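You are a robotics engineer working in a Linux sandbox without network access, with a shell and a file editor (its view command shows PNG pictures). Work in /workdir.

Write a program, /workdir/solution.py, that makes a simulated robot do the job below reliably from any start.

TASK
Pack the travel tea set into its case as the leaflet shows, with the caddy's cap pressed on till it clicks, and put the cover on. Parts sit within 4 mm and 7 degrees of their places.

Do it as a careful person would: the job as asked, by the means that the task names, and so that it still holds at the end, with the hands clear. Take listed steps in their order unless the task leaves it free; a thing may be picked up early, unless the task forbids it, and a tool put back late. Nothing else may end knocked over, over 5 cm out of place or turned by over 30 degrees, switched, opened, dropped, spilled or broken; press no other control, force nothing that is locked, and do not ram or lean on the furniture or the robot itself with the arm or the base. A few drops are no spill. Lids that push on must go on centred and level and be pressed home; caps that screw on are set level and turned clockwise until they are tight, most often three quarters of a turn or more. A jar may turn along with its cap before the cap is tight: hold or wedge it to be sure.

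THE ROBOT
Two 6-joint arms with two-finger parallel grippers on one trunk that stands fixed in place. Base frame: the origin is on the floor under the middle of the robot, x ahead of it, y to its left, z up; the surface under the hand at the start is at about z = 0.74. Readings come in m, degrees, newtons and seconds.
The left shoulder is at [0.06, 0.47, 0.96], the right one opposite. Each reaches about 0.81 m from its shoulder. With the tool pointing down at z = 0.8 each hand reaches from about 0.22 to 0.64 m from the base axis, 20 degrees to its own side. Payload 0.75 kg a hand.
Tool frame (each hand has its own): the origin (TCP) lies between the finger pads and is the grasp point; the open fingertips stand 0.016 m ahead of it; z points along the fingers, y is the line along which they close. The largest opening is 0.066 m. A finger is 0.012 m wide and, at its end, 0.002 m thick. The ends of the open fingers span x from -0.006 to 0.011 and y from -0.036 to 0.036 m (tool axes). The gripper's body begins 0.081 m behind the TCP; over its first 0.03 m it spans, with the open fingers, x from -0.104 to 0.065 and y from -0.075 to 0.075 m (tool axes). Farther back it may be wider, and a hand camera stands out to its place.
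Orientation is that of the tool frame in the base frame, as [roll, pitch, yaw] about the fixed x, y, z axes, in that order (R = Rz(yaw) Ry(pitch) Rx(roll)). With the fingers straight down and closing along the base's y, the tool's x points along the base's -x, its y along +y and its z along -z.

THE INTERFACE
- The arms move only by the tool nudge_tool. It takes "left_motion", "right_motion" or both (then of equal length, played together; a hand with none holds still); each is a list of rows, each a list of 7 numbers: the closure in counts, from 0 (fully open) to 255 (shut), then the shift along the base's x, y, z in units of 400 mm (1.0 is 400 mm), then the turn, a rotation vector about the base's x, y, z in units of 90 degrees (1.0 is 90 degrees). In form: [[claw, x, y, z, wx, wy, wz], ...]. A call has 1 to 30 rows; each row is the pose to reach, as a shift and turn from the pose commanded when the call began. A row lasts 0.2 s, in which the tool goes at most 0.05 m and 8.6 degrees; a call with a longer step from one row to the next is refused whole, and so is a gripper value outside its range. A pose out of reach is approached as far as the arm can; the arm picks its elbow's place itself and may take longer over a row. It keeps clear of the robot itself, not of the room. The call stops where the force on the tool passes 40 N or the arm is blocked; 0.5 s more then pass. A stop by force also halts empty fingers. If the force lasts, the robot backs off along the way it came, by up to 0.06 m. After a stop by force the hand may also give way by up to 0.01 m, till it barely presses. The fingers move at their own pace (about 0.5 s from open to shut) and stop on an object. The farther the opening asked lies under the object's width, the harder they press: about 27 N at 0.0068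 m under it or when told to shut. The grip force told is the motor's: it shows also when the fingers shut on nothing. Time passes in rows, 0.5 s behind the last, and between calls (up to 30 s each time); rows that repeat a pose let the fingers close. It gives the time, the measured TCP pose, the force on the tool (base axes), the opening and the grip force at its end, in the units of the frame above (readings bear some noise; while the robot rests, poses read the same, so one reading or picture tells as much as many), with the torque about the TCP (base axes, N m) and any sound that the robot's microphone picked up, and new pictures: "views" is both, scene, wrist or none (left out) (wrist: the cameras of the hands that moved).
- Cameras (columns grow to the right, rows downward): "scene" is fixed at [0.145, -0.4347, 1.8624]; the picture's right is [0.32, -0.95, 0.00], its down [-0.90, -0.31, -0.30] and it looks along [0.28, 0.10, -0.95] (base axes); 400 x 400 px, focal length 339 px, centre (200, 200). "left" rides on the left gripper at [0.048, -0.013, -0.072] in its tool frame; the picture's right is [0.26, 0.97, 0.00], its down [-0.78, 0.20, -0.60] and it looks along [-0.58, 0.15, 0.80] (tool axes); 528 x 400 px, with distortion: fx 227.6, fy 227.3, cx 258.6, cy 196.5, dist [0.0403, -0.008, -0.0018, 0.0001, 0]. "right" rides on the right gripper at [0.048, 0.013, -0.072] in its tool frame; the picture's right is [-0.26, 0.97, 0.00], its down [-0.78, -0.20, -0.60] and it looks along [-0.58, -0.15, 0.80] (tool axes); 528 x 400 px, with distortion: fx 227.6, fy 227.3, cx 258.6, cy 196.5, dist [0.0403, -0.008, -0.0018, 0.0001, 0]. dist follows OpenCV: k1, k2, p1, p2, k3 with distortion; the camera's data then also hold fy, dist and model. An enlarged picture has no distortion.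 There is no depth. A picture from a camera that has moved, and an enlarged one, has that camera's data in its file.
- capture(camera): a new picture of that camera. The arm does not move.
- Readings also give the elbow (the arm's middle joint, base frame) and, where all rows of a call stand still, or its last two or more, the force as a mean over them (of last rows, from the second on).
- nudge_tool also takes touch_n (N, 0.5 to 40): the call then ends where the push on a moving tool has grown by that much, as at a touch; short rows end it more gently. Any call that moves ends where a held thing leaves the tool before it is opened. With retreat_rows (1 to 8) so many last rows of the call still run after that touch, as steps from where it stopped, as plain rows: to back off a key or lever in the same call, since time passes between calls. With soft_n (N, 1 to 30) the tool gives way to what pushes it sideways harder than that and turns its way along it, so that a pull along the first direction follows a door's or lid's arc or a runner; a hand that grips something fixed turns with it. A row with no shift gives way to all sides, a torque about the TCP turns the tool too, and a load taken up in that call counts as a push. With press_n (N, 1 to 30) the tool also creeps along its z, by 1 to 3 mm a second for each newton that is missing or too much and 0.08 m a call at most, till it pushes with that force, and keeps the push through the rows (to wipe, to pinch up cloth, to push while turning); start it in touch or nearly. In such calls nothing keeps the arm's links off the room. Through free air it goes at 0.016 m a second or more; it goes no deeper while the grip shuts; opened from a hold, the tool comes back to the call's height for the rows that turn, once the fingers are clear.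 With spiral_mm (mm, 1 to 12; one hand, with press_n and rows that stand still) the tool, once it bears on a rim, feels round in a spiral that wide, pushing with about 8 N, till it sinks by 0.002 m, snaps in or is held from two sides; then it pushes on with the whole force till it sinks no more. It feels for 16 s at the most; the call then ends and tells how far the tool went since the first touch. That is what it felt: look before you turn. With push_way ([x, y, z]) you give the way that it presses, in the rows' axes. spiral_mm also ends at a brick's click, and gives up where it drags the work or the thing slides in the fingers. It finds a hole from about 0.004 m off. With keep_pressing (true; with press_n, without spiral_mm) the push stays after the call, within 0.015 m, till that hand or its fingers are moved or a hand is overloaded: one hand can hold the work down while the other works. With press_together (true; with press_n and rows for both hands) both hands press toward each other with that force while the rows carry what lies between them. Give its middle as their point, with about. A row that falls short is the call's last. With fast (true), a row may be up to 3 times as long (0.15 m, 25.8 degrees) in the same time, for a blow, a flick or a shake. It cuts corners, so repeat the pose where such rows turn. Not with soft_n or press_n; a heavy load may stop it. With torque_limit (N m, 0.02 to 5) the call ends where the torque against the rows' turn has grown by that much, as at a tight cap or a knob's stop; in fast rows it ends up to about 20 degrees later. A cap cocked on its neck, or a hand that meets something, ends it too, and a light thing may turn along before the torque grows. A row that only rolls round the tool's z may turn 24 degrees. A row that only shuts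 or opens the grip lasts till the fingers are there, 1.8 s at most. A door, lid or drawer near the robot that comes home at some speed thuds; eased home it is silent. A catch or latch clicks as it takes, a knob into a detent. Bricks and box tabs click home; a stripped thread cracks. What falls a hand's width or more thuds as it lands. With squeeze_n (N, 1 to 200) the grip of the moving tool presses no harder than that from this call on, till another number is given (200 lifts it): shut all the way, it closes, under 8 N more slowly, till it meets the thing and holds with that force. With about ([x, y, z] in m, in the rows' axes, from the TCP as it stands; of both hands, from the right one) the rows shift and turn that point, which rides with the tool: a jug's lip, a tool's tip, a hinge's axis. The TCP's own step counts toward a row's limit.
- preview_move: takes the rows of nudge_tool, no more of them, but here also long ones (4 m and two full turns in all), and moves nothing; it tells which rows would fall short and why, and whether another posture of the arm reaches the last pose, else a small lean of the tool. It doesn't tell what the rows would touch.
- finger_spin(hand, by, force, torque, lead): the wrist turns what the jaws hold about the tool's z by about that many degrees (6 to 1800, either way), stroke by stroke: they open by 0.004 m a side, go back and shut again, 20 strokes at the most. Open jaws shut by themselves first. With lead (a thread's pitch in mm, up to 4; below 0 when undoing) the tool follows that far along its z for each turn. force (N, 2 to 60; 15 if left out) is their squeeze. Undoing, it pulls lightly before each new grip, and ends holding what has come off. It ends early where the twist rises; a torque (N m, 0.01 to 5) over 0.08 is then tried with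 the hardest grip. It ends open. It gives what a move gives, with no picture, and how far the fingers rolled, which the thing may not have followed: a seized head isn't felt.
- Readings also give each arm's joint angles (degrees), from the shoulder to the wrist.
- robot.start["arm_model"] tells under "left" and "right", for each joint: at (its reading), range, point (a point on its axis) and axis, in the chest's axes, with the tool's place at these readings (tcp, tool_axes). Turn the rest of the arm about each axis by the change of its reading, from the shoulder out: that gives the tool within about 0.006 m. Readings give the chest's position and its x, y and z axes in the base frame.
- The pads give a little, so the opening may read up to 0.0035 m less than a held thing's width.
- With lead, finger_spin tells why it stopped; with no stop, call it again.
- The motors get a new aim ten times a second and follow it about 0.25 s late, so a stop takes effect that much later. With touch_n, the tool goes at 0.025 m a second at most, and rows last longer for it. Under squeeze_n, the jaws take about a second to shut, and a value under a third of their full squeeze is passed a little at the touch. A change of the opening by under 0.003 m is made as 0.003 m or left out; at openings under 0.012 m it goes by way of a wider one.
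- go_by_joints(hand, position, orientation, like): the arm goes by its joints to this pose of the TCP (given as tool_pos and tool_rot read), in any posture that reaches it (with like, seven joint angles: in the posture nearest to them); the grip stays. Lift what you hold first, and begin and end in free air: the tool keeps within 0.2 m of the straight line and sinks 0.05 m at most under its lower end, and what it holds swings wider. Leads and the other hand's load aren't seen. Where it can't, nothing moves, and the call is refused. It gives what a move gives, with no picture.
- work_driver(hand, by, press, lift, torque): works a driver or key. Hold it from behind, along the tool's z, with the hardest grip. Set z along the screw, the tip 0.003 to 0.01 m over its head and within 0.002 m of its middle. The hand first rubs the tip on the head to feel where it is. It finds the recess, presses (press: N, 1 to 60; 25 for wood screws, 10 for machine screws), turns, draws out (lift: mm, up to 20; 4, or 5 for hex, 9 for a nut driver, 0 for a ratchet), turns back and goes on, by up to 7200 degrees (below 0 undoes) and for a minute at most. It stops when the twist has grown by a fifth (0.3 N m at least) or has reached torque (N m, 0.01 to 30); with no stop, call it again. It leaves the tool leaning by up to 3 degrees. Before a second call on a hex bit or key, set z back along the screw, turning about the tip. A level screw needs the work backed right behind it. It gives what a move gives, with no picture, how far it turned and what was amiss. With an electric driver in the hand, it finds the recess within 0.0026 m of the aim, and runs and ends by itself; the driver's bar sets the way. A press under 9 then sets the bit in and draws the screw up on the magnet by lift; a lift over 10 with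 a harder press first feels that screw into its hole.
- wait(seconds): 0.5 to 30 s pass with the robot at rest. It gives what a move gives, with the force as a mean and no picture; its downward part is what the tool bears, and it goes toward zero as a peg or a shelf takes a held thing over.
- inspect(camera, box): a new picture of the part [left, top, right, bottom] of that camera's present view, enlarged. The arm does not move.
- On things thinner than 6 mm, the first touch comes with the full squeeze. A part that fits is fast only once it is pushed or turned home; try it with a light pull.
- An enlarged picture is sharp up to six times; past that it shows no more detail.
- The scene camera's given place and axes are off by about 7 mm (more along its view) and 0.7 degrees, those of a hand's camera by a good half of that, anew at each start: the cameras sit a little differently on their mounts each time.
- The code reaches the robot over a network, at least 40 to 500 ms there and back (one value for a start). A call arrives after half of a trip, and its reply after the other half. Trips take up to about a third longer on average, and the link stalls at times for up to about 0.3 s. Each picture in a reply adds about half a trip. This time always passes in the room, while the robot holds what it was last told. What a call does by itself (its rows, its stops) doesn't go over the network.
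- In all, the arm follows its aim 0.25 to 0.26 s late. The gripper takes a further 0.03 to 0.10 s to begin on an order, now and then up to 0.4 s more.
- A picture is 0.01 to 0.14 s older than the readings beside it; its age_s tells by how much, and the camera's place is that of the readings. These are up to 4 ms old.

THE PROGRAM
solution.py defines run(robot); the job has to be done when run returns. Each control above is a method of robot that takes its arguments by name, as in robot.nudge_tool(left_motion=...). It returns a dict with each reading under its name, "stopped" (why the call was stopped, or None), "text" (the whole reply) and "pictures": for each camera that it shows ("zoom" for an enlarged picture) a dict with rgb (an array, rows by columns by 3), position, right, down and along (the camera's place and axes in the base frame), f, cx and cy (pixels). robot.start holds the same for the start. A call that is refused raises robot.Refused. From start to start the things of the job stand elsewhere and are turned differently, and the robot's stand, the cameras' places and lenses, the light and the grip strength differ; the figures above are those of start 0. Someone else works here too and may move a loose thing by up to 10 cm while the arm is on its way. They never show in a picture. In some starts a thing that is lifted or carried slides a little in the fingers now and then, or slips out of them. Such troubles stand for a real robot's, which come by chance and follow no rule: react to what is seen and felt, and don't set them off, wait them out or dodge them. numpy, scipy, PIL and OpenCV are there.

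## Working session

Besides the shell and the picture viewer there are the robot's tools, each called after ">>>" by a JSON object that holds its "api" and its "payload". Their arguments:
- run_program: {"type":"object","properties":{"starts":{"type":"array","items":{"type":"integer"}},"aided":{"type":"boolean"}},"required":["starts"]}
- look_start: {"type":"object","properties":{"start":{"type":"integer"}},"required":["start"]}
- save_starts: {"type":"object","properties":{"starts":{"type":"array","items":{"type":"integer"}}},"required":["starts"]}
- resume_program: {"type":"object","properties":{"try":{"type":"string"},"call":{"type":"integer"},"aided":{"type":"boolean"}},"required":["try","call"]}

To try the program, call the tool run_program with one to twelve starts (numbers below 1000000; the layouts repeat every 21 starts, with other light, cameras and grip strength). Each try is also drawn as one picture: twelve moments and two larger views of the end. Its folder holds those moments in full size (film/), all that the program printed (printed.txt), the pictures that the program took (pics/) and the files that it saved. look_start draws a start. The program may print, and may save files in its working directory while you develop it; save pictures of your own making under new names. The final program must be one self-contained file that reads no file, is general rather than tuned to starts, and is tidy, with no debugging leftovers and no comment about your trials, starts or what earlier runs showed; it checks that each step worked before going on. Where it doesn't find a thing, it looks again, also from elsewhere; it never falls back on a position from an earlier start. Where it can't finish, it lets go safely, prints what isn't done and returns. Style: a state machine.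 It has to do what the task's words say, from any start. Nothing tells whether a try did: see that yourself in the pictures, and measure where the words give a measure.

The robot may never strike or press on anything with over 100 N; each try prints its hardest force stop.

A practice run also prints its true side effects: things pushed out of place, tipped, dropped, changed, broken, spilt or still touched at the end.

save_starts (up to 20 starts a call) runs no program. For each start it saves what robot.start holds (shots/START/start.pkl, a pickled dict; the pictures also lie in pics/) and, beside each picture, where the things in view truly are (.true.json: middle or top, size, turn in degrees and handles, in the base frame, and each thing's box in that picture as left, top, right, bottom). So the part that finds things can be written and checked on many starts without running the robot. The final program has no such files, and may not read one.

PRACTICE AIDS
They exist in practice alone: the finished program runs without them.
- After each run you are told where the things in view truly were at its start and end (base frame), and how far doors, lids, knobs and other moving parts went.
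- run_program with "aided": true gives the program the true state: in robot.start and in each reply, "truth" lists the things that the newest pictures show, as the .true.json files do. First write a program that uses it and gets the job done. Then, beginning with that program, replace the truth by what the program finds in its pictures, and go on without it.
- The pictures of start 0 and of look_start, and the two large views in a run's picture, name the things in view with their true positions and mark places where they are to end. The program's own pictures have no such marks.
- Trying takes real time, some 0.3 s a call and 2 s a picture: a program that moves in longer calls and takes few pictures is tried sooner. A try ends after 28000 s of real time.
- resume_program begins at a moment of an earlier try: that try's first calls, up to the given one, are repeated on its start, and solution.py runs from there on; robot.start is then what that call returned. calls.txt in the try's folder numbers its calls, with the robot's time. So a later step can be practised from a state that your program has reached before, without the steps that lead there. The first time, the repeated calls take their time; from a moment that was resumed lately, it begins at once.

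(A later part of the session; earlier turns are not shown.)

```bash
cd /workdir; cat src/a_core.py src/b_shapes.py
```

```text
"""Pack the travel tea set into its case in the leaflet's order and put the cover on.

The hand cameras fit the edges of known shapes. The same fits calibrate both arms, so that
things can be set down to about a millimetre. A state machine (see Job) takes each part from
where it lies to its place, by way of a free spot on the table where one arm cannot do both.
"""
import itertools

import cv2
import numpy as np
from scipy.optimize import linear_sum_assignment
from scipy.spatial import ConvexHull
from scipy.spatial.transform import Rotation

MM = 1e-3
DEG = np.pi / 180
UP = np.array([0.0, 0.0, 1.0])
HANDS = ("left", "right")
inv = np.linalg.inv
norm = np.linalg.norm


# ---------------------------------------------------------------- poses

def pose(rotation=None, position=(0.0, 0.0, 0.0)):
    """A 4 x 4 pose, or a stack of them."""
    rotation = np.eye(3) if rotation is None else np.asarray(rotation)
    position = np.asarray(position, float)
    T = np.zeros(np.broadcast_shapes(rotation.shape[:-2], position.shape[:-1]) + (4, 4))
    T[..., :3, :3], T[..., :3, 3], T[..., 3, 3] = rotation, position, 1.0
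    return T


def turn(axis, angle):
    """Rotation about the x, y or z axis (0, 1, 2) by an angle or an array of angles."""
    c, s = np.cos(angle), np.sin(angle)
    i, j = (axis + 1) % 3, (axis + 2) % 3
    R = np.zeros(np.shape(angle) + (3, 3))
    R[..., axis, axis], R[..., i, i], R[..., j, j], R[..., j, i], R[..., i, j] = 1.0, c, c, s, -s
    return R


def exp6(x):
    return pose(Rotation.from_rotvec(x[3:]).as_matrix(), x[:3])


def log6(T):
    return np.r_[T[:3, 3], Rotation.from_matrix(T[:3, :3]).as_rotvec()]


def apply(T, points):
    return points @ np.swapaxes(T[..., :3, :3], -1, -2) + (T[..., None, :3, 3] if T.ndim > 2 else T[:3, 3])


def shifted(T, by):
    T = T.copy()
    T[..., :3, 3] += by
    return T


def unit(v):
    return v / (norm(v, axis=-1, keepdims=True) + 1e-12)


def heading(T):
    return np.arctan2(T[1, 0], T[0, 0])


def lean(T):
    """Angle between a pose's z axis and the vertical."""
    return np.arccos(np.clip(T[..., 2, 2], -1.0, 1.0))


def levelled(T):
    """The pose after the smallest turn that sets its z axis upright."""
    axis = np.cross(T[:3, 2], UP)
    axis = unit(axis) if norm(axis) > 1e-9 else T[:3, 0]
    return pose(Rotation.from_rotvec(axis * lean(T)).as_matrix() @ T[:3, :3], T[:3, 3])


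def pointing(azimuth, tilt=0.0, roll=0.0):
    """Tool rotation with the fingers leaning from straight down toward an azimuth."""
    return turn(2, azimuth) @ turn(1, np.pi - tilt) @ turn(2, roll)


def between(A, B, count):
    """Poses on the straight way from A to B, A left out."""
    share = np.arange(1, count + 1)[:, None] / count
    rotvec = Rotation.from_matrix(B[:3, :3] @ A[:3, :3].T).as_rotvec()
    return pose(Rotation.from_rotvec(share * rotvec).as_matrix() @ A[:3, :3],
                A[:3, 3] + share * (B[:3, 3] - A[:3, 3]))


def spread(shift, tilt, spin=None, rise=None):
    """Standard deviations of a pose in its own axes, from millimetres and degrees."""
    return np.array([shift * MM, shift * MM, (shift if rise is None else rise) * MM,
                     tilt * DEG, tilt * DEG, (tilt if spin is None else spin) * DEG])


# ---------------------------------------------------------------- arm kinematics

UPPER_ARM, FOREARM, HAND_LENGTH, ELBOW_SET = 0.30594, 0.3, 0.1997, np.arctan2(0.06, 0.3)
REACH = 0.599
JOINT_LOW = np.array([-110, -70, 20, -110, 14, -168]) * DEG
JOINT_HIGH = np.array([110, 67, 160, 110, 120, 168]) * DEG


def chain(shoulder, q):
    """Tool pose, joint axes and points on them for waist, shoulder, elbow and three wrist angles."""
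    q = np.moveaxis(np.asarray(q), -1, 0)
    waist = turn(2, q[0])
    elbow = shoulder + UPPER_ARM * (waist @ turn(1, q[1] + ELBOW_SET))[..., 2]
    forearm = waist @ turn(1, q[1] + q[2])
    wrist = elbow + FOREARM * forearm[..., 2]
    rolled = forearm @ turn(2, q[3])
    R = rolled @ turn(1, q[4]) @ turn(2, q[5])
    axes = [waist[..., 2], waist[..., 1], waist[..., 1], forearm[..., 2], rolled[..., 1], R[..., 2]]
    points = [shoulder + 0 * elbow, shoulder + 0 * elbow, elbow, wrist, wrist, wrist]
    return pose(R, wrist + HAND_LENGTH * R[..., 2]), np.stack(axes, -2), np.stack(points, -2)


def joints(shoulder, T):
    """Elbow-up joint angles for tool poses, and whether each pose is within reach and range."""
    R = T[..., :3, :3]
    d = T[..., :3, 3] - HAND_LENGTH * R[..., 2] - shoulder
    far = norm(d, axis=-1)
    waist = np.arctan2(d[..., 1], d[..., 0])
    bend = np.arccos(np.clip((far ** 2 - UPPER_ARM ** 2 - FOREARM ** 2) / (2 * UPPER_ARM * FOREARM), -1, 1))
    upper = (np.arctan2(norm(d[..., :2], axis=-1), d[..., 2])
             - np.arctan2(FOREARM * np.sin(bend), UPPER_ARM + FOREARM * np.cos(bend)))
    M = np.swapaxes(turn(2, waist) @ turn(1, upper + bend), -1, -2) @ R
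    q = np.stack([waist, upper - ELBOW_SET, bend + ELBOW_SET, np.arctan2(M[..., 1, 2], M[..., 0, 2]),
                  np.arccos(np.clip(M[..., 2, 2], -1, 1)), np.arctan2(M[..., 2, 1], -M[..., 2, 0])], -1)
    return q, (far < REACH) & np.all((q > JOINT_LOW) & (q < JOINT_HIGH), axis=-1)


# ---------------------------------------------------------------- shapes (given in millimetres)

class Convex:
    """A convex solid: the hull of 3-D corners, or an (r, z) profile turned about the z axis."""

    def __init__(self, corners):
        corners = np.array(corners, float) * MM
        self.round = corners.shape[1] == 2
        if self.round:
            a = np.arange(64) * np.pi / 32
            r, z = corners[:, :1], corners[:, 1:]
            self.points = np.stack([r * np.cos(a), r * np.sin(a), z + 0 * a], -1).reshape(-1, 3)
            corners = np.r_[corners, corners * [-1, 1]]
        else:
            self.points = corners
        planes = np.unique(ConvexHull(corners).equations.round(7), axis=0)
        self.planes = planes[planes[:, 0] >= 0] if self.round else planes

    def gap(self, P):
        """Distance of points from the surface, negative inside."""
        if self.round:
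            P = np.stack([np.hypot(P[..., 0], P[..., 1]), P[..., 2]], -1)
        return (P @ self.planes[:, :-1].T + self.planes[:, -1]).max(-1)

    def outline(self, eye, count):
        """Points and tangents of the silhouette as seen from an eye."""
        rays = self.points - eye
        along = unit(rays.mean(0))
        across = unit(np.cross(along, [0.31, 0.57, 0.76]))
        flat = rays @ np.stack([across, np.cross(along, across)], 1) / np.maximum(rays @ along, MM)[:, None]
        ring = cv2.convexHull((flat * 1000).astype(np.float32), returnPoints=False)[:, 0]
        ring = np.r_[ring, ring[0]]
        length = np.r_[0, np.cumsum(norm(np.diff(flat[ring], axis=0), axis=1))]
        at = (np.arange(count) + 0.5) / count * length[-1]
        i = np.searchsorted(length, at) - 1
        a, b = self.points[ring[i]], self.points[ring[i + 1]]
        return a + ((at - length[i]) / (length[i + 1] - length[i]))[:, None] * (b - a), unit(b - a)


def box(x, y, z):
    return Convex(list(itertools.product(x, y, z)))


def circle(r, z, count=40, centre=(0, 0), ridge=0.0):
    """Edge samples: point, tangent, and the half width of a bright band (0 for a plain edge)."""
    a = (np.arange(count) + 0.5) * 2 * np.pi / count
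    c, s, o = np.cos(a), np.sin(a), np.zeros(count)
    return np.stack([(centre[0] + r * c) * MM, (centre[1] + r * s) * MM, o + z * MM, -s, c, o, o + ridge * MM], 1)


def line(a, b, step=6.0, ridge=0.0):
    a, b = np.array(a, float), np.array(b, float)
    count = max(2, int(norm(b - a) / step))
    share = (np.arange(count)[:, None] + 0.5) / count
    return np.c_[(a + share * (b - a)) * MM, np.tile(np.r_[unit(b - a), ridge * MM], (count, 1))]


def rectangle(x, y, z, step=6.0, centre=(0, 0)):
    corners = [(centre[0] + i * x, centre[1] + j * y, z) for i, j in ((-1, -1), (1, -1), (1, 1), (-1, 1))]
    return np.concatenate([line(corners[k - 1], corners[k], step) for k in range(4)])


class Shape:
    """Convex pieces, the edges drawn on them, and the pieces whose silhouettes are edges too."""

    def __init__(self, pieces, edges=(), outlines=()):
        self.pieces, self.outlines = pieces, outlines
        self.edges = np.concatenate(edges) if edges else np.zeros((0, 7))
        self.points = np.concatenate([piece.points for piece in pieces])
        self.round = pieces[0].round
        low, high = self.points.min(0), self.points.max(0)
        self.middle, self.height = (low + high) / 2, high[2]
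        self.size = norm(self.points - self.middle, axis=1).max()
        self.radius = norm(self.points[:, :2], axis=1).max()

    def gap(self, P):
        return np.min([piece.gap(P) for piece in self.pieces], axis=0)

    def samples(self, eye):
        parts = [self.edges]
        for index, count, low, high in self.outlines:
            P, T = self.pieces[index].outline(eye, count)
            parts.append(np.c_[P, T, np.zeros(count)][(P[:, 2] > low * MM) & (P[:, 2] < high * MM)])
        return np.concatenate(parts)


def vessel(profile, rim):
    top = profile[-1][1]
    return Shape([Convex(profile)], [circle(rim, top, 56, ridge=1.6)], [(0, 64, 3.0, top - 4.0)])


CUP = vessel([(14, 0), (18, 4.5), (20.6, 9), (22, 15), (23.4, 32.8)], 22.0)
POT = vessel([(21, 0), (27, 6), (29.3, 11), (30, 17), (29.6, 30), (28.4, 44.8)], 27.0)
PITCHER = vessel([(19, 0), (24, 6), (26.3, 11), (27, 17), (26.3, 35), (24.7, 58.8)], 23.3)
CADDY = Shape([Convex([(21.5, 0), (22.5, 1), (22.5, 50), (21.5, 51)]), Convex([(20, 51), (20, 61.5), (18.5, 63)])],
              [circle(18.5, 63), circle(22.5, 44), circle(22.5, 7)], [(0, 56, 8, 49), (1, 40, 54, 61)])
CAP = Shape([Convex([(23, 0), (23, 14.5), (21.5, 16)])], [circle(21.5, 16, 56)], [(0, 56, -1, 14)])
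INFUSER = Shape([Convex([(27, 28), (27, 37)]), Convex([(21, 0), (23, 2), (23, 28)])],
                [circle(25, 37, 56, ridge=2.0)], [(0, 56, 27, 36), (1, 48, -1, 27)])
LID = Shape([Convex([(26.5, 6), (27.5, 7.5), (27, 9), (18, 12), (7, 14)]),
             Convex([(7.3, 13), (8, 24.5), (6.3, 27)]), Convex([(21, 0), (21, 6)])],
            [], [(0, 72, 0, 30), (1, 24, 15, 30)])
SCOOP = Shape([Convex([(x, s * y, z) for x in (-53, 53) for s in (-1, 1)
                       for y, z in ((3, 0), (7, 2.2), (10, 6), (11, 10), (11, 15))])],
              [line((-52, y, 15), (52, y, 15), 4, ridge=1.2) for y in (-9.8, 9.8)], [(0, 90, -1, 30)])

FOAM, FLOOR = 26.0, 7.0
POCKETS = {"green cup": (-102, -24.1, 22.7), "blue cup": (-34, -24.1, 22.7), "white cup": (34, -24.1, 22.7),
           "black cup": (102, -24.1, 22.7), "pot": (-88, 46.9, 30.9), "pitcher": (5, 46.9, 27.95),
           "caddy": (92, 46.9, 23.4)}
SLOT = (0, -71.8)
CASE = Shape([box((-138.5, 138.5), (-93.5, 93.5), (0, FOAM)), box((-146, 146), (-101, 101), (0, FLOOR))],
             [circle(r, FOAM, 32, (x, y)) for x, y, r in POCKETS.values()]
             + [rectangle(54.06, 12.1, FOAM, centre=SLOT), rectangle(134.75, 89.25, FOAM)])
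BOARD = Shape([box((-140, 140), (-160, 160), (0, 8))], [], [(0, 200, -1, 30)])


def finger(width, side):
    """One finger of a gripper that is open by a width (m), in the tool frame."""
    levels = ((16, 6, 0, 2.5), (-22, 18, 2, 17), (-47, 27, 4, 25), (-75, 22, 6, 27))
    return Convex([(s * x, side * (width / MM / 2 + y), z) for z, x, inner, outer in levels
                   for s in (-1, 1) for y in (inner, outer)])


class Body:
    """A thing in the room: its shape, its pose, and what is known of the pose beforehand."""

    def __init__(self, name, shape, T):
        self.name, self.shape, self.T = name, shape, T
        self.rest = None

    @property
    def middle(self):
        return apply(self.T, self.shape.middle)

    def gap(self, P):
        return self.shape.gap(apply(inv(self.T), P))
```

```bash
cd /workdir; cat src/c_view.py src/d_map.py src/e_arm.py
```

```text
# ---------------------------------------------------------------- pictures and edge fitting

def camera_pose(picture):
    u, _, v = np.linalg.svd(np.stack([picture["right"], picture["down"], picture["along"]], 1))
    return pose(u @ v, picture["position"])


class Fit:
    """A shape's pose in a camera's frame, with its weight and the share of edges that agree."""

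    def __init__(self, T, information, support, count):
        self.T, self.information, self.support, self.count = T, information, support, count


class View:
    """One picture: its lens, its logarithmic colours, and the pixels that the fingers hide."""

    def __init__(self, picture):
        self.rgb = picture["rgb"]
        self.focal = np.array([picture["f"], picture.get("fy", picture["f"])])
        self.centre = np.array([picture["cx"], picture["cy"]]) - 0.5
        self.distortion = picture.get("dist")
        self.T = camera_pose(picture)
        self.log = np.log(cv2.GaussianBlur(self.rgb.astype(np.float32), (0, 0), 0.7) + 12)
        self.open = np.zeros(self.rgb.shape[:2], np.uint8)
        self.open[2:-2, 2:-2] = 255

    def pixels(self, P):
        """Pixel places of points given in the camera's frame."""
        depth = np.maximum(P[..., 2], MM)
        x, y = P[..., 0] / depth, P[..., 1] / depth
        if self.distortion is not None:
            k1, k2, p1, p2, k3 = self.distortion
            r = np.minimum(x * x + y * y, 3.0)
            gain = 1 + r * (k1 + r * (k2 + r * k3))
            x, y = x * gain + 2 * p1 * x * y + p2 * (r + 2 * x * x), y * gain + p1 * (r + 2 * y * y) + 2 * p2 * x * y
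        return np.clip(np.stack([x, y], -1) * self.focal + self.centre, -5000, 5000)

    def project(self, P):
        return self.pixels(apply(inv(self.T), P))

    @staticmethod
    def read(image, uv):
        if uv.ndim == 2:
            return View.read(image, uv[None])[0]
        uv = uv.astype(np.float32)
        return cv2.remap(image, uv[..., 0], uv[..., 1], cv2.INTER_LINEAR)

    def paint(self, mask, shape, T, value=0):
        """Fill the outline of a shape (pose in the camera's frame) in a mask."""
        for piece in shape.pieces:
            hull = cv2.convexHull(self.pixels(apply(T, piece.points)).astype(np.float32))
            cv2.fillConvexPoly(mask, np.round(hull).astype(np.int32), value)

    def hidden(self, P, blockers):
        """Which points (camera's frame) lie behind any of the (shape, pose, margin) blockers."""
        result = np.zeros(len(P), bool)
        far = norm(P, axis=1)
        rays = P / far[:, None]
        for shape, T, margin in blockers:
            middle = apply(T, shape.middle)
            nearest = rays @ middle
            half = np.sqrt(np.maximum((shape.size + MM * 3) ** 2 - (middle @ middle - nearest ** 2), 0))
            end = np.minimum(nearest + half, far - MM)
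            some = np.flatnonzero((half > 0) & (end > nearest - half) & ~result)
            if len(some):
                share = np.linspace(0, 1, 16) ** 1.7
                at = end[some, None] - share * (end - nearest + half)[some, None]
                result[some] = shape.gap(apply(inv(T), rays[some, None] * at[..., None])).min(1) < margin
        return result

    def edges(self, shape, T, blockers):
        """A shape's visible edge samples: pixel, normal, band half width, and slope by pose."""
        rows = shape.samples(inv(T)[:3, 3])
        P = apply(T, rows[:, :3])
        uv = self.pixels(P)
        keep = (P[:, 2] > 0.02) & (self.read(self.open, uv) > 250)
        keep[keep] = ~self.hidden(P[keep], [(shape, T, -0.6 * MM)] + blockers)
        rows, P, uv = rows[keep], P[keep], uv[keep]
        tangent = unit(self.pixels(P + 1e-4 * rows[:, 3:6] @ T[:3, :3].T) - uv)
        normal = np.stack([tangent[:, 1], -tangent[:, 0]], 1)
        slope = np.stack([((self.pixels(P + 1e-5 * T[:3, k]) - uv) * normal).sum(1) / 1e-5 for k in range(3)], 1)
        return uv, normal, rows[:, 6] * norm(slope, axis=1), np.c_[slope, np.cross(rows[:, :3], slope)]

    def response(self, uv, normal, band, offsets):
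        """How much like an edge, or like a bright band, the picture is along each normal."""
        tangent = normal[:, None, ::-1] * [-1, 1]
        at = uv[:, None] + offsets[:, None] * normal[:, None]

        def colours(by):
            there = at + by[:, None, None] * normal[:, None]
            return sum(self.read(self.log, there + k * tangent) for k in (-1, 0, 1)) / 3

        reach = np.where(band > 0, band * 1.3 + 1.2, 1.0)
        before, after = colours(-reach), colours(reach)
        strength = norm(after - before, axis=2)
        if band.any():
            middle = (colours(-0.4 * band) + colours(0.4 * band)) / 2
            rise, fall = (np.sqrt(np.exp(middle)) - np.sqrt(np.exp(side)) for side in (before, after))
            rise, fall = (np.maximum(v @ np.float32([0.2, 0.3, 0.5]) / 4, 0) for v in (rise, fall))
            strength = np.where(band[:, None] > 0, np.minimum(rise, fall) + 0.3 * np.sqrt(rise * fall), strength)
        clear = (self.read(self.open, at - reach[:, None, None] * normal[:, None]) > 250) \
            & (self.read(self.open, at + reach[:, None, None] * normal[:, None]) > 250)
        return strength * clear

    def fit(self, shape, start, sigma, blockers=(), prior=None):
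        """Fit a shape's edges near a start pose (camera's frame) that is good to sigma."""
        T, blockers = start, list(blockers)
        prior = start if prior is None else prior
        stiffness = np.diag(sigma ** -2.0)
        draws = np.random.default_rng(0).normal(size=(600, 6)) * np.linspace(0, 1.3, 600)[:, None] ** 0.5 * sigma
        for stage in range(4):
            uv, normal, band, J = self.edges(shape, T, blockers)
            if len(uv) < 12:
                return Fit(T, np.zeros((6, 6)), 0.0, len(uv))
            doubt = float(np.percentile(norm(J * sigma, axis=1), 80))
            width = np.clip(doubt * (2.2, 0.7, 0.0, 0.0)[stage], 3.0, 30.0)
            offsets = np.arange(-np.ceil(width) - 1, np.ceil(width) + 1.1, 0.5)
            strength = self.response(uv, normal, band, offsets).astype(np.float32)
            merit = strength / (strength + 0.15)
            x = np.zeros(6)
            if width > 3.0:
                x = self._search(merit, offsets, J, draws * (1.0, 0.35)[stage], width, sigma)
            a, b, c = strength[:, :-2], strength[:, 1:-1], strength[:, 2:]
            peak = np.where((b >= a) & (b > c) & (b > 0.04) & (a > 0) & (c > 0), merit[:, 1:-1], 0.0)
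            place = offsets[1:-1] + 0.25 * np.clip((a - c) / np.minimum(a - 2 * b + c, -1e-6), -1, 1)
            off, every = log6(inv(prior) @ T), np.arange(len(uv))
            share = min(1.0, 60 / len(uv)) / 0.5 ** 2
            for tolerance in np.geomspace(max(1.5, width / 4), 1.2, 5):
                miss = place - (J @ x)[:, None]
                best = (peak ** 2 * np.exp(-0.5 * (miss / (1.5 * tolerance)) ** 2)).argmax(1)
                miss, found = miss[every, best], peak[every, best]
                weight = share * found / (1 + (miss / tolerance) ** 2) ** 2
                information = J.T @ (J * weight[:, None])
                x = x + np.linalg.solve(information + stiffness, J.T @ (weight * miss) - stiffness @ (off + x))
            T = T @ exp6(x)
        support = np.mean(np.minimum(found / 0.4, 1) * np.exp(-0.5 * (miss / 1.0) ** 2))
        return Fit(T, information, float(support), len(uv))

    @staticmethod
    def _search(merit, offsets, J, draws, width, sigma):
        """The small pose change that lays the most samples on edges, by random search."""
        centre, every = np.zeros(6), np.arange(len(J))
        for scale in (1.0, 0.45, 0.2):
            blurred = cv2.GaussianBlur(merit, (0, 1), sigmaX=max(1.0, 0.35 * width * scale))
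            trials = centre + draws * scale
            index = np.clip(np.round((trials @ J.T - offsets[0]) * 2).astype(int), 0, len(offsets) - 1)
            score = blurred[every, index].mean(1) - 0.001 * ((trials / sigma) ** 2).sum(1)
            centre = trials[score.argmax()]
        return centre


# ---------------------------------------------------------------- the map and the arms' calibration

JOINT_DOUBT = np.array([1.5, 0.7, 0.7, 3.5, 2.0, 2.0]) * DEG
MOUNT_DOUBT = spread(3.5, 0.45, rise=6.0)
PLAY_DOUBT = np.array([0.05, 0.07, 0.08, 0.15, 0.15, 0.15]) * DEG
MODEL_DOUBT = spread(0.25, 0.15)


def twists(axes, points, T):
    """How a pose moves, in its own axes, when turned about each of some axes."""
    return np.c_[np.cross(axes, T[:3, 3] - points) @ T[:3, :3], axes @ T[:3, :3]].T


def frame_twists(frame, T):
    """How a pose moves, in its own axes, when shifted along and turned about a frame's axes."""
    slides = np.r_[T[:3, :3].T @ frame[:3, :3], np.zeros((3, 3))]
    return np.c_[slides, twists(frame[:3, :3].T, frame[:3, 3], T)]


class Shot:
    """A hand camera's picture with the joint readings that go with it."""

    def __init__(self, arm, view, q, width):
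        self.arm, self.view, self.q, self.width = arm, view, q, width
        self.play = np.zeros(6)

    @property
    def tool(self):
        return chain(self.arm.shoulder, self.q + self.arm.offset + self.play)[0]

    @property
    def camera(self):
        return self.tool @ self.arm.mount


class Map:
    """Least squares over all sightings: joint offsets, camera mounts and the bodies' poses.

    A body's rest is a pose that it is known to have and the spread of that knowledge.
    A sighting without a body is one of the hand's own fingers.
    """

    def __init__(self, arms):
        self.arms, self.sightings = arms, []

    def add(self, shot, body, fit):
        information = inv(inv(fit.information + 1e-3 * np.eye(6)) + np.diag(MODEL_DOUBT ** 2))
        self.sightings.append((shot, body, fit.T, information))

    def release(self, body):
        """The body has moved: its sightings so far go on serving the calibration only."""
        past = Body(body.name, body.shape, body.T)
        past.rest, body.rest = body.rest, None
        self.sightings = [(s, past if b is body else b, T, w) for s, b, T, w in self.sightings]

    def forget(self, body):
        self.sightings = [entry for entry in self.sightings if entry[1] is not body]

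    def solve(self, rounds=3):
        shots = list(dict.fromkeys(entry[0] for entry in self.sightings))
        bodies = list(dict.fromkeys(entry[1] for entry in self.sightings if entry[1] is not None))
        keys = [(arm, part) for arm in self.arms for part in ("offset", "mount")] + shots + bodies
        slot = {key: np.arange(6 * i, 6 * i + 6) for i, key in enumerate(keys)}
        for _ in range(rounds):
            H, g = np.zeros((6 * len(keys),) * 2), np.zeros(6 * len(keys))
            priors = [(shot, shot.play, PLAY_DOUBT) for shot in shots]
            for arm in self.arms:
                priors += [((arm, "offset"), arm.offset, JOINT_DOUBT),
                           ((arm, "mount"), log6(inv(arm.given_mount) @ arm.mount), MOUNT_DOUBT)]
            for body in bodies:
                T, sigma = body.rest or (body.T, spread(50, 30))
                priors.append((body, log6(inv(T) @ body.T), sigma))
            for key, error, sigma in priors:
                H[slot[key], slot[key]] += sigma ** -2.0
                g[slot[key]] += error / sigma ** 2
            chains = {shot: chain(shot.arm.shoulder, shot.q + shot.arm.offset + shot.play) for shot in shots}
            for shot, body, seen, information in self.sightings:
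                tool, axes, points = chains[shot]
                camera, T = tool @ shot.arm.mount, tool if body is None else body.T
                J, index = [-frame_twists(camera, T)], [slot[shot.arm, "mount"]]
                if body is not None:
                    J += [-twists(axes, points, T)] * 2 + [np.eye(6)]
                    index += [slot[shot.arm, "offset"], slot[shot], slot[body]]
                J, index, error = np.hstack(J), np.concatenate(index), log6(inv(camera @ seen) @ T)
                weight = information / np.sqrt(1 + error @ information @ error / 12)
                H[np.ix_(index, index)] += J.T @ weight @ J
                g[index] += J.T @ weight @ error
            step = -np.linalg.solve(H, g)
            for arm in self.arms:
                arm.offset = arm.offset + step[slot[arm, "offset"]]
                arm.mount = arm.mount @ exp6(step[slot[arm, "mount"]])
            for shot in shots:
                shot.play = shot.play + step[slot[shot]]
            for body in bodies:
                body.T = body.T @ exp6(step[slot[body]])


# ---------------------------------------------------------------- moving an arm

OPEN = 0.066
FRICTION = np.array([0.36, 0.75, 0.52, 0.5, 0.12, 0.1]) * DEG


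class Arm:
    """One arm. A joint comes to rest at its aim plus a bias, less a friction band against its
    last motion; bias and band are learnt from the readings and made up for in every row."""

    def __init__(self, robot, hand):
        self.robot, self.hand = robot, hand
        start = robot.start
        self.reply = start
        self.shoulder = (np.array(start["chest position"])
                         + np.array(start["arm_model"][hand]["point"][1]) @ np.array(start["chest axes"]))
        self.side = 1 if hand == "left" else -1
        self.given_mount = inv(self.reading) @ camera_pose(start["pictures"][hand])
        self.mount, self.offset = self.given_mount, np.zeros(6)
        self.aim, self.claw = self.q, 0.0
        self.lag = np.stack([np.zeros(6), FRICTION], 1)
        self.lag_doubt = np.array([np.diag([0.7 * DEG, 0.35 * band]) ** 2 for band in FRICTION])
        self.sounds = ""

    @property
    def reading(self):
        rotation = Rotation.from_euler("xyz", self.reply[self.hand + "_tool_rot"], degrees=True)
        return pose(rotation.as_matrix(), self.reply[self.hand + "_tool_pos"])

    @property
    def q(self):
        return joints(self.shoulder, self.reading)[0]

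    @property
    def tool(self):
        """Where the tool truly is."""
        return chain(self.shoulder, self.q + self.offset)[0]

    @property
    def width(self):
        return self.reply[self.hand + "_grip_width"]

    def solve(self, T):
        """True joint angles for true tool poses, and whether the arm can take them."""
        return joints(self.shoulder, T)

    def _send(self, aims, **options):
        """Play joint aims as rows. Returns why the robot stopped short, or None."""
        targets, last = [], chain(self.shoulder, self.aim)[0]
        for T in chain(self.shoulder, aims)[0]:
            step = log6(inv(last) @ T)
            targets += list(between(last, T, int(max(norm(step[:3]) / 0.048, norm(step[3:]) / (8.2 * DEG))) + 1))
            last = T
        while targets:
            batch, targets = np.array(targets[:20]), targets[20:]
            base = chain(self.shoulder, self.aim)[0]
            rotvec = Rotation.from_matrix(batch[:, :3, :3] @ base[:3, :3].T).as_rotvec(degrees=True)
            rows = np.c_[np.full(len(batch), self.claw), (batch[:, :3, 3] - base[:3, 3]) / 0.4, rotvec / 90]
            extra = {key: value for key, value in options.items() if key != "views" or not targets}
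            self.reply = self.robot.nudge_tool(**{self.hand + "_motion": rows.tolist()}, **extra)
            self.aim = joints(self.shoulder, batch[-1])[0]
            if self.reply["stopped"]:
                self.aim = self.q - self.lag[:, 0]
                self.lag_doubt[:, 0, 0] += (0.7 * DEG) ** 2
                return self.reply["stopped"]
        return None

    def follow(self, path, learn=True, **options):
        """Go through true joint angles, one row each."""
        before = self.q
        here, aim, way, aims = before, self.aim, np.zeros(6), []
        for q in np.asarray(path) - self.offset:
            moves = np.abs(q - here) > 0.03 * DEG
            way, here = np.where(moves, np.sign(q - here), way), np.where(moves, q, here)
            aim = np.where(way != 0, here - self.lag[:, 0] + way * self.lag[:, 1], aim)
            aims.append(aim)
        stopped = self._send(np.array(aims + aims[-1:]), **options)
        self.lag_doubt[:, 0, 0] += (0.05 * DEG + min(0.01 * np.abs(here - before).max(), 0.3 * DEG)) ** 2
        self.lag_doubt[:, 1, 1] += (0.02 * FRICTION) ** 2
        if learn and not stopped:
            for j in np.flatnonzero(way):
                h = np.array([1.0, -way[j]])
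                gain = self.lag_doubt[j] @ h / (h @ self.lag_doubt[j] @ h + (0.07 * DEG) ** 2)
                self.lag[j] += gain * ((self.q - self.aim)[j] - h @ self.lag[j])
                self.lag_doubt[j] -= np.outer(gain, h @ self.lag_doubt[j])
            self.lag[:, 1] = np.clip(self.lag[:, 1], 0.2 * FRICTION, 2.5 * FRICTION)
        return stopped

    def straight(self, T, step=0.012, **options):
        """Go along a straight line to a true tool pose."""
        way = log6(inv(self.tool) @ T)
        count = int(max(norm(way[:3]) / step, norm(way[3:]) / (5 * DEG))) + 1
        return self.follow(self.solve(between(self.tool, T, count))[0], **options)

    def settle(self, T, within=0.7 * MM, tries=4):
        """Creep up on a true tool pose. Returns why the robot stopped short, or None."""
        for _ in range(tries):
            miss = log6(inv(self.tool) @ T)
            if norm(miss[:3]) < within and norm(miss[3:]) < 1.0 * DEG:
                break
            stopped = self.straight(T, step=0.005)
            if stopped:
                return stopped
        return None

    def grip(self, width, **options):
        """Open the fingers to a width, or shut them (width 0)."""
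        self.claw = float(np.clip(255 * (1 - width / OPEN), 0, 255))
        return self._send(np.array([self.aim] * 3), **options)

    def look(self):
        """A new picture from this hand's camera."""
        view = View(self.robot.capture(camera=self.hand)["pictures"][self.hand])
        return self.shot(view)

    def shot(self, view):
        q = joints(self.shoulder, view.T @ inv(self.given_mount))[0]
        shot = Shot(self, view, q, self.width)
        view.T = shot.camera
        return shot
```

```bash
cd /workdir; cat exp/log.py exp/survey.py tools/dev.py tools/show.py build.py
```

```text
class Logged:
    def __init__(s, robot):
        s.robot, s.start, s.Refused, s.log, s.tag = robot, robot.start, robot.Refused, [], ""
        s.log.append(dict(name="start", tag="", args={}, out=dict(robot.start)))
    def __getattr__(s, name):
        def call(**k):
            o = getattr(s.robot, name)(**k)
            s.log.append(dict(name=name, tag=s.tag, args=k, out=dict(o)))
            return o
        return call
    def save(s):
        import pickle
        pickle.dump(s.log, open("log.pkl", "wb"))

SURVEY = {
    "left": [(0.33, 0.25, 1.03, 0, -10), (0.44, 0.26, 1.00, -20, -20), (0.52, 0.30, 0.97, -10, 5),
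             (0.44, 0.24, 0.99, 55, -5), (0.50, 0.12, 0.96, -38, 12), (0.35, 0.09, 1.00, -52, -10),
             (0.44, 0.22, 0.98, -115, -5)],
    "right": [(0.33, -0.22, 1.03, 0, -10), (0.42, -0.23, 1.00, 30, -20), (0.34, -0.09, 1.00, 52, -10),
              (0.48, -0.12, 0.96, 40, 12), (0.43, -0.25, 0.98, 115, -5), (0.43, -0.28, 1.01, -50, -5),
              (0.34, -0.54, 1.07, 0, -10), (0.46, -0.58, 1.03, -20, -15)]}
def jpath(arm, T):
    a, b = arm.q + arm.offset, arm.solve(T)[0]
    n = int(np.abs(b - a).max() / (5 * DEG)) + 2
    return a + (b - a) * (0.5 - 0.5 * np.cos(np.pi * np.arange(1, n + 1) / n))[:, None]
def run(robot):
    robot = Logged(robot)
    arms = [Arm(robot, h) for h in HANDS]
    park = lambda a: pose(pointing(0), a.shoulder + [0.27, 0, 0.08])
    R = []
    def go(a, T):
        a.follow(jpath(a, T)); e = [norm((a.tool - T)[:3, 3])]
        for i in range(2): a.straight(T); e.append(norm((a.tool - T)[:3, 3]))
        R.append(e)
    arms[1].follow(jpath(arms[1], park(arms[1])))
    for a in arms:
        for x, y, z, az, tilt in SURVEY[a.hand]:
            go(a, pose(pointing(az * DEG, tilt * DEG), [x, y, z])); a.look()
        a.follow(jpath(a, park(a)))
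    print(np.round(np.median(R, 0) * 1e3, 1), np.round(np.max(R, 0) * 1e3, 1), [np.round(a.lag[:, 1] / DEG, 2) for a in arms])
    robot.save()
import sys,pickle,glob,time; sys.path[:0]=['/workdir','/workdir/tools']
import build
open('/workdir/tools/sol.py','w').write(build.source())
from sol import *
import sol
from mont import mont,save
np.set_printoptions(suppress=True,linewidth=170,precision=2)
def loadlog(run): return pickle.load(open(sorted(glob.glob(f'/workdir/runs/{run}*/log.pkl'))[0],'rb'))
def dots(v,pts,im=None,col=(255,0,255),S=2):
    if im is None: im=cv2.resize(v.rgb,None,fx=S,fy=S,interpolation=cv2.INTER_CUBIC)
    for u in pts: cv2.circle(im,tuple(int(x) for x in np.round((u+.5)*S-.5)),1,col,-1)
    return im
import sys,glob; sys.path.insert(0,'/workdir/tools')
from mont import *
import os
run=sys.argv[1]; cols=int(sys.argv[2]); ids=sys.argv[3:]
fs=[]
for i in ids:
    if '-' in i:
        a,b=i.split('-')
        for k in range(int(a),int(b)+1): fs+=sorted(glob.glob(f'/workdir/runs/{run}*/pics/{k:03d}_*.png'))
    else: fs+=sorted(glob.glob(f'/workdir/runs/{run}*/pics/{int(i):03d}_*.png'))
ims=[]
for f in fs:
    im=cv2.imread(f)[...,::-1].copy(); cv2.putText(im,os.path.basename(f)[:-4],(5,im.shape[0]-8),0,0.6,(255,255,0),2); ims.append(im)
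save('/workdir/out/m1.png',mont(ims,cols))
import glob,sys
def source(extra=()): return ''.join(open(f).read() for f in sorted(glob.glob('/workdir/src/*.py'))+list(extra))
if __name__=='__main__':
    s=source(sys.argv[1:]); open('/workdir/solution.py','w').write(s.rstrip()+'\n'); compile(s,'solution','exec'); print(len(s.splitlines()),'lines')
```

```bash
cd /workdir; cat tools/mont.py tools/truth.py; ls runs/010_start21 runs/010_start21/pics; python tools/show.py 010_start21 4 0-20; ls shots/0 shots/0/pics
```

```text
import sys, pickle, numpy as np, cv2
def mont(ims, cols):
    h=max(i.shape[0] for i in ims); w=max(i.shape[1] for i in ims)
    rows=(len(ims)+cols-1)//cols
    M=np.zeros((rows*h,cols*w,3),np.uint8)
    for k,i in enumerate(ims):
        M[(k//cols)*h:(k//cols)*h+i.shape[0],(k%cols)*w:(k%cols)*w+i.shape[1]]=i
    return M
def save(fn,rgb): cv2.imwrite(fn,np.ascontiguousarray(rgb[...,::-1]))
import json,glob
def truth(s):
    T=[]
    for c in ['scene','left','right']:
        for t in json.load(open(f'/workdir/shots/{s}/pics/000_{c}.true.json'))['things']:
            if not any(u['name']==t['name'] and u['centre']==t['centre'] for u in T): T.append(t)
    return T
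runs/010_start21:
calls.txt
film
film.png
log.pkl
pics
printed.txt
solution.py

runs/010_start21/pics:
000_left.json
000_left.png
000_right.json
000_right.png
000_scene.json
000_scene.png
006_left.json
006_left.png
011_left.json
011_left.png
016_left.json
016_left.png
021_left.json
021_left.png
026_left.json
026_left.png
031_left.json
031_left.png
036_left.json
036_left.png
044_right.json
044_right.png
049_right.json
049_right.png
054_right.json
054_right.png
059_right.json
059_right.png
064_right.json
064_right.png
071_right.json
071_right.png
076_right.json
076_right.png
081_right.json
081_right.png
shots/0:
pics
start.pkl

shots/0/pics:
000_left.json
000_left.png
000_left.true.json
000_right.json
000_right.png
000_right.true.json
000_scene.json
000_scene.png
000_scene.true.json
```

View /workdir/start0/pics/000_scene.png

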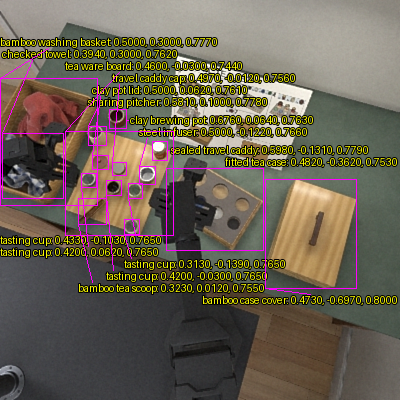

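```bash
cd /workdir; python tools/show.py 010_start21 3 1-37; cp out/m1.png out/m2.png;  python tools/show.py 010_start21 3 40-82; cat runs/010_start21/printed.txt | head -30
```

```text
[3.4 1.8 1.3] [7.5 4.2 2.3] [array([0.24, 0.72, 0.39, 0.1 , 0.14, 0.23]), array([0.39, 0.62, 0.46, 0.15, 0.06, 0.23])]
```

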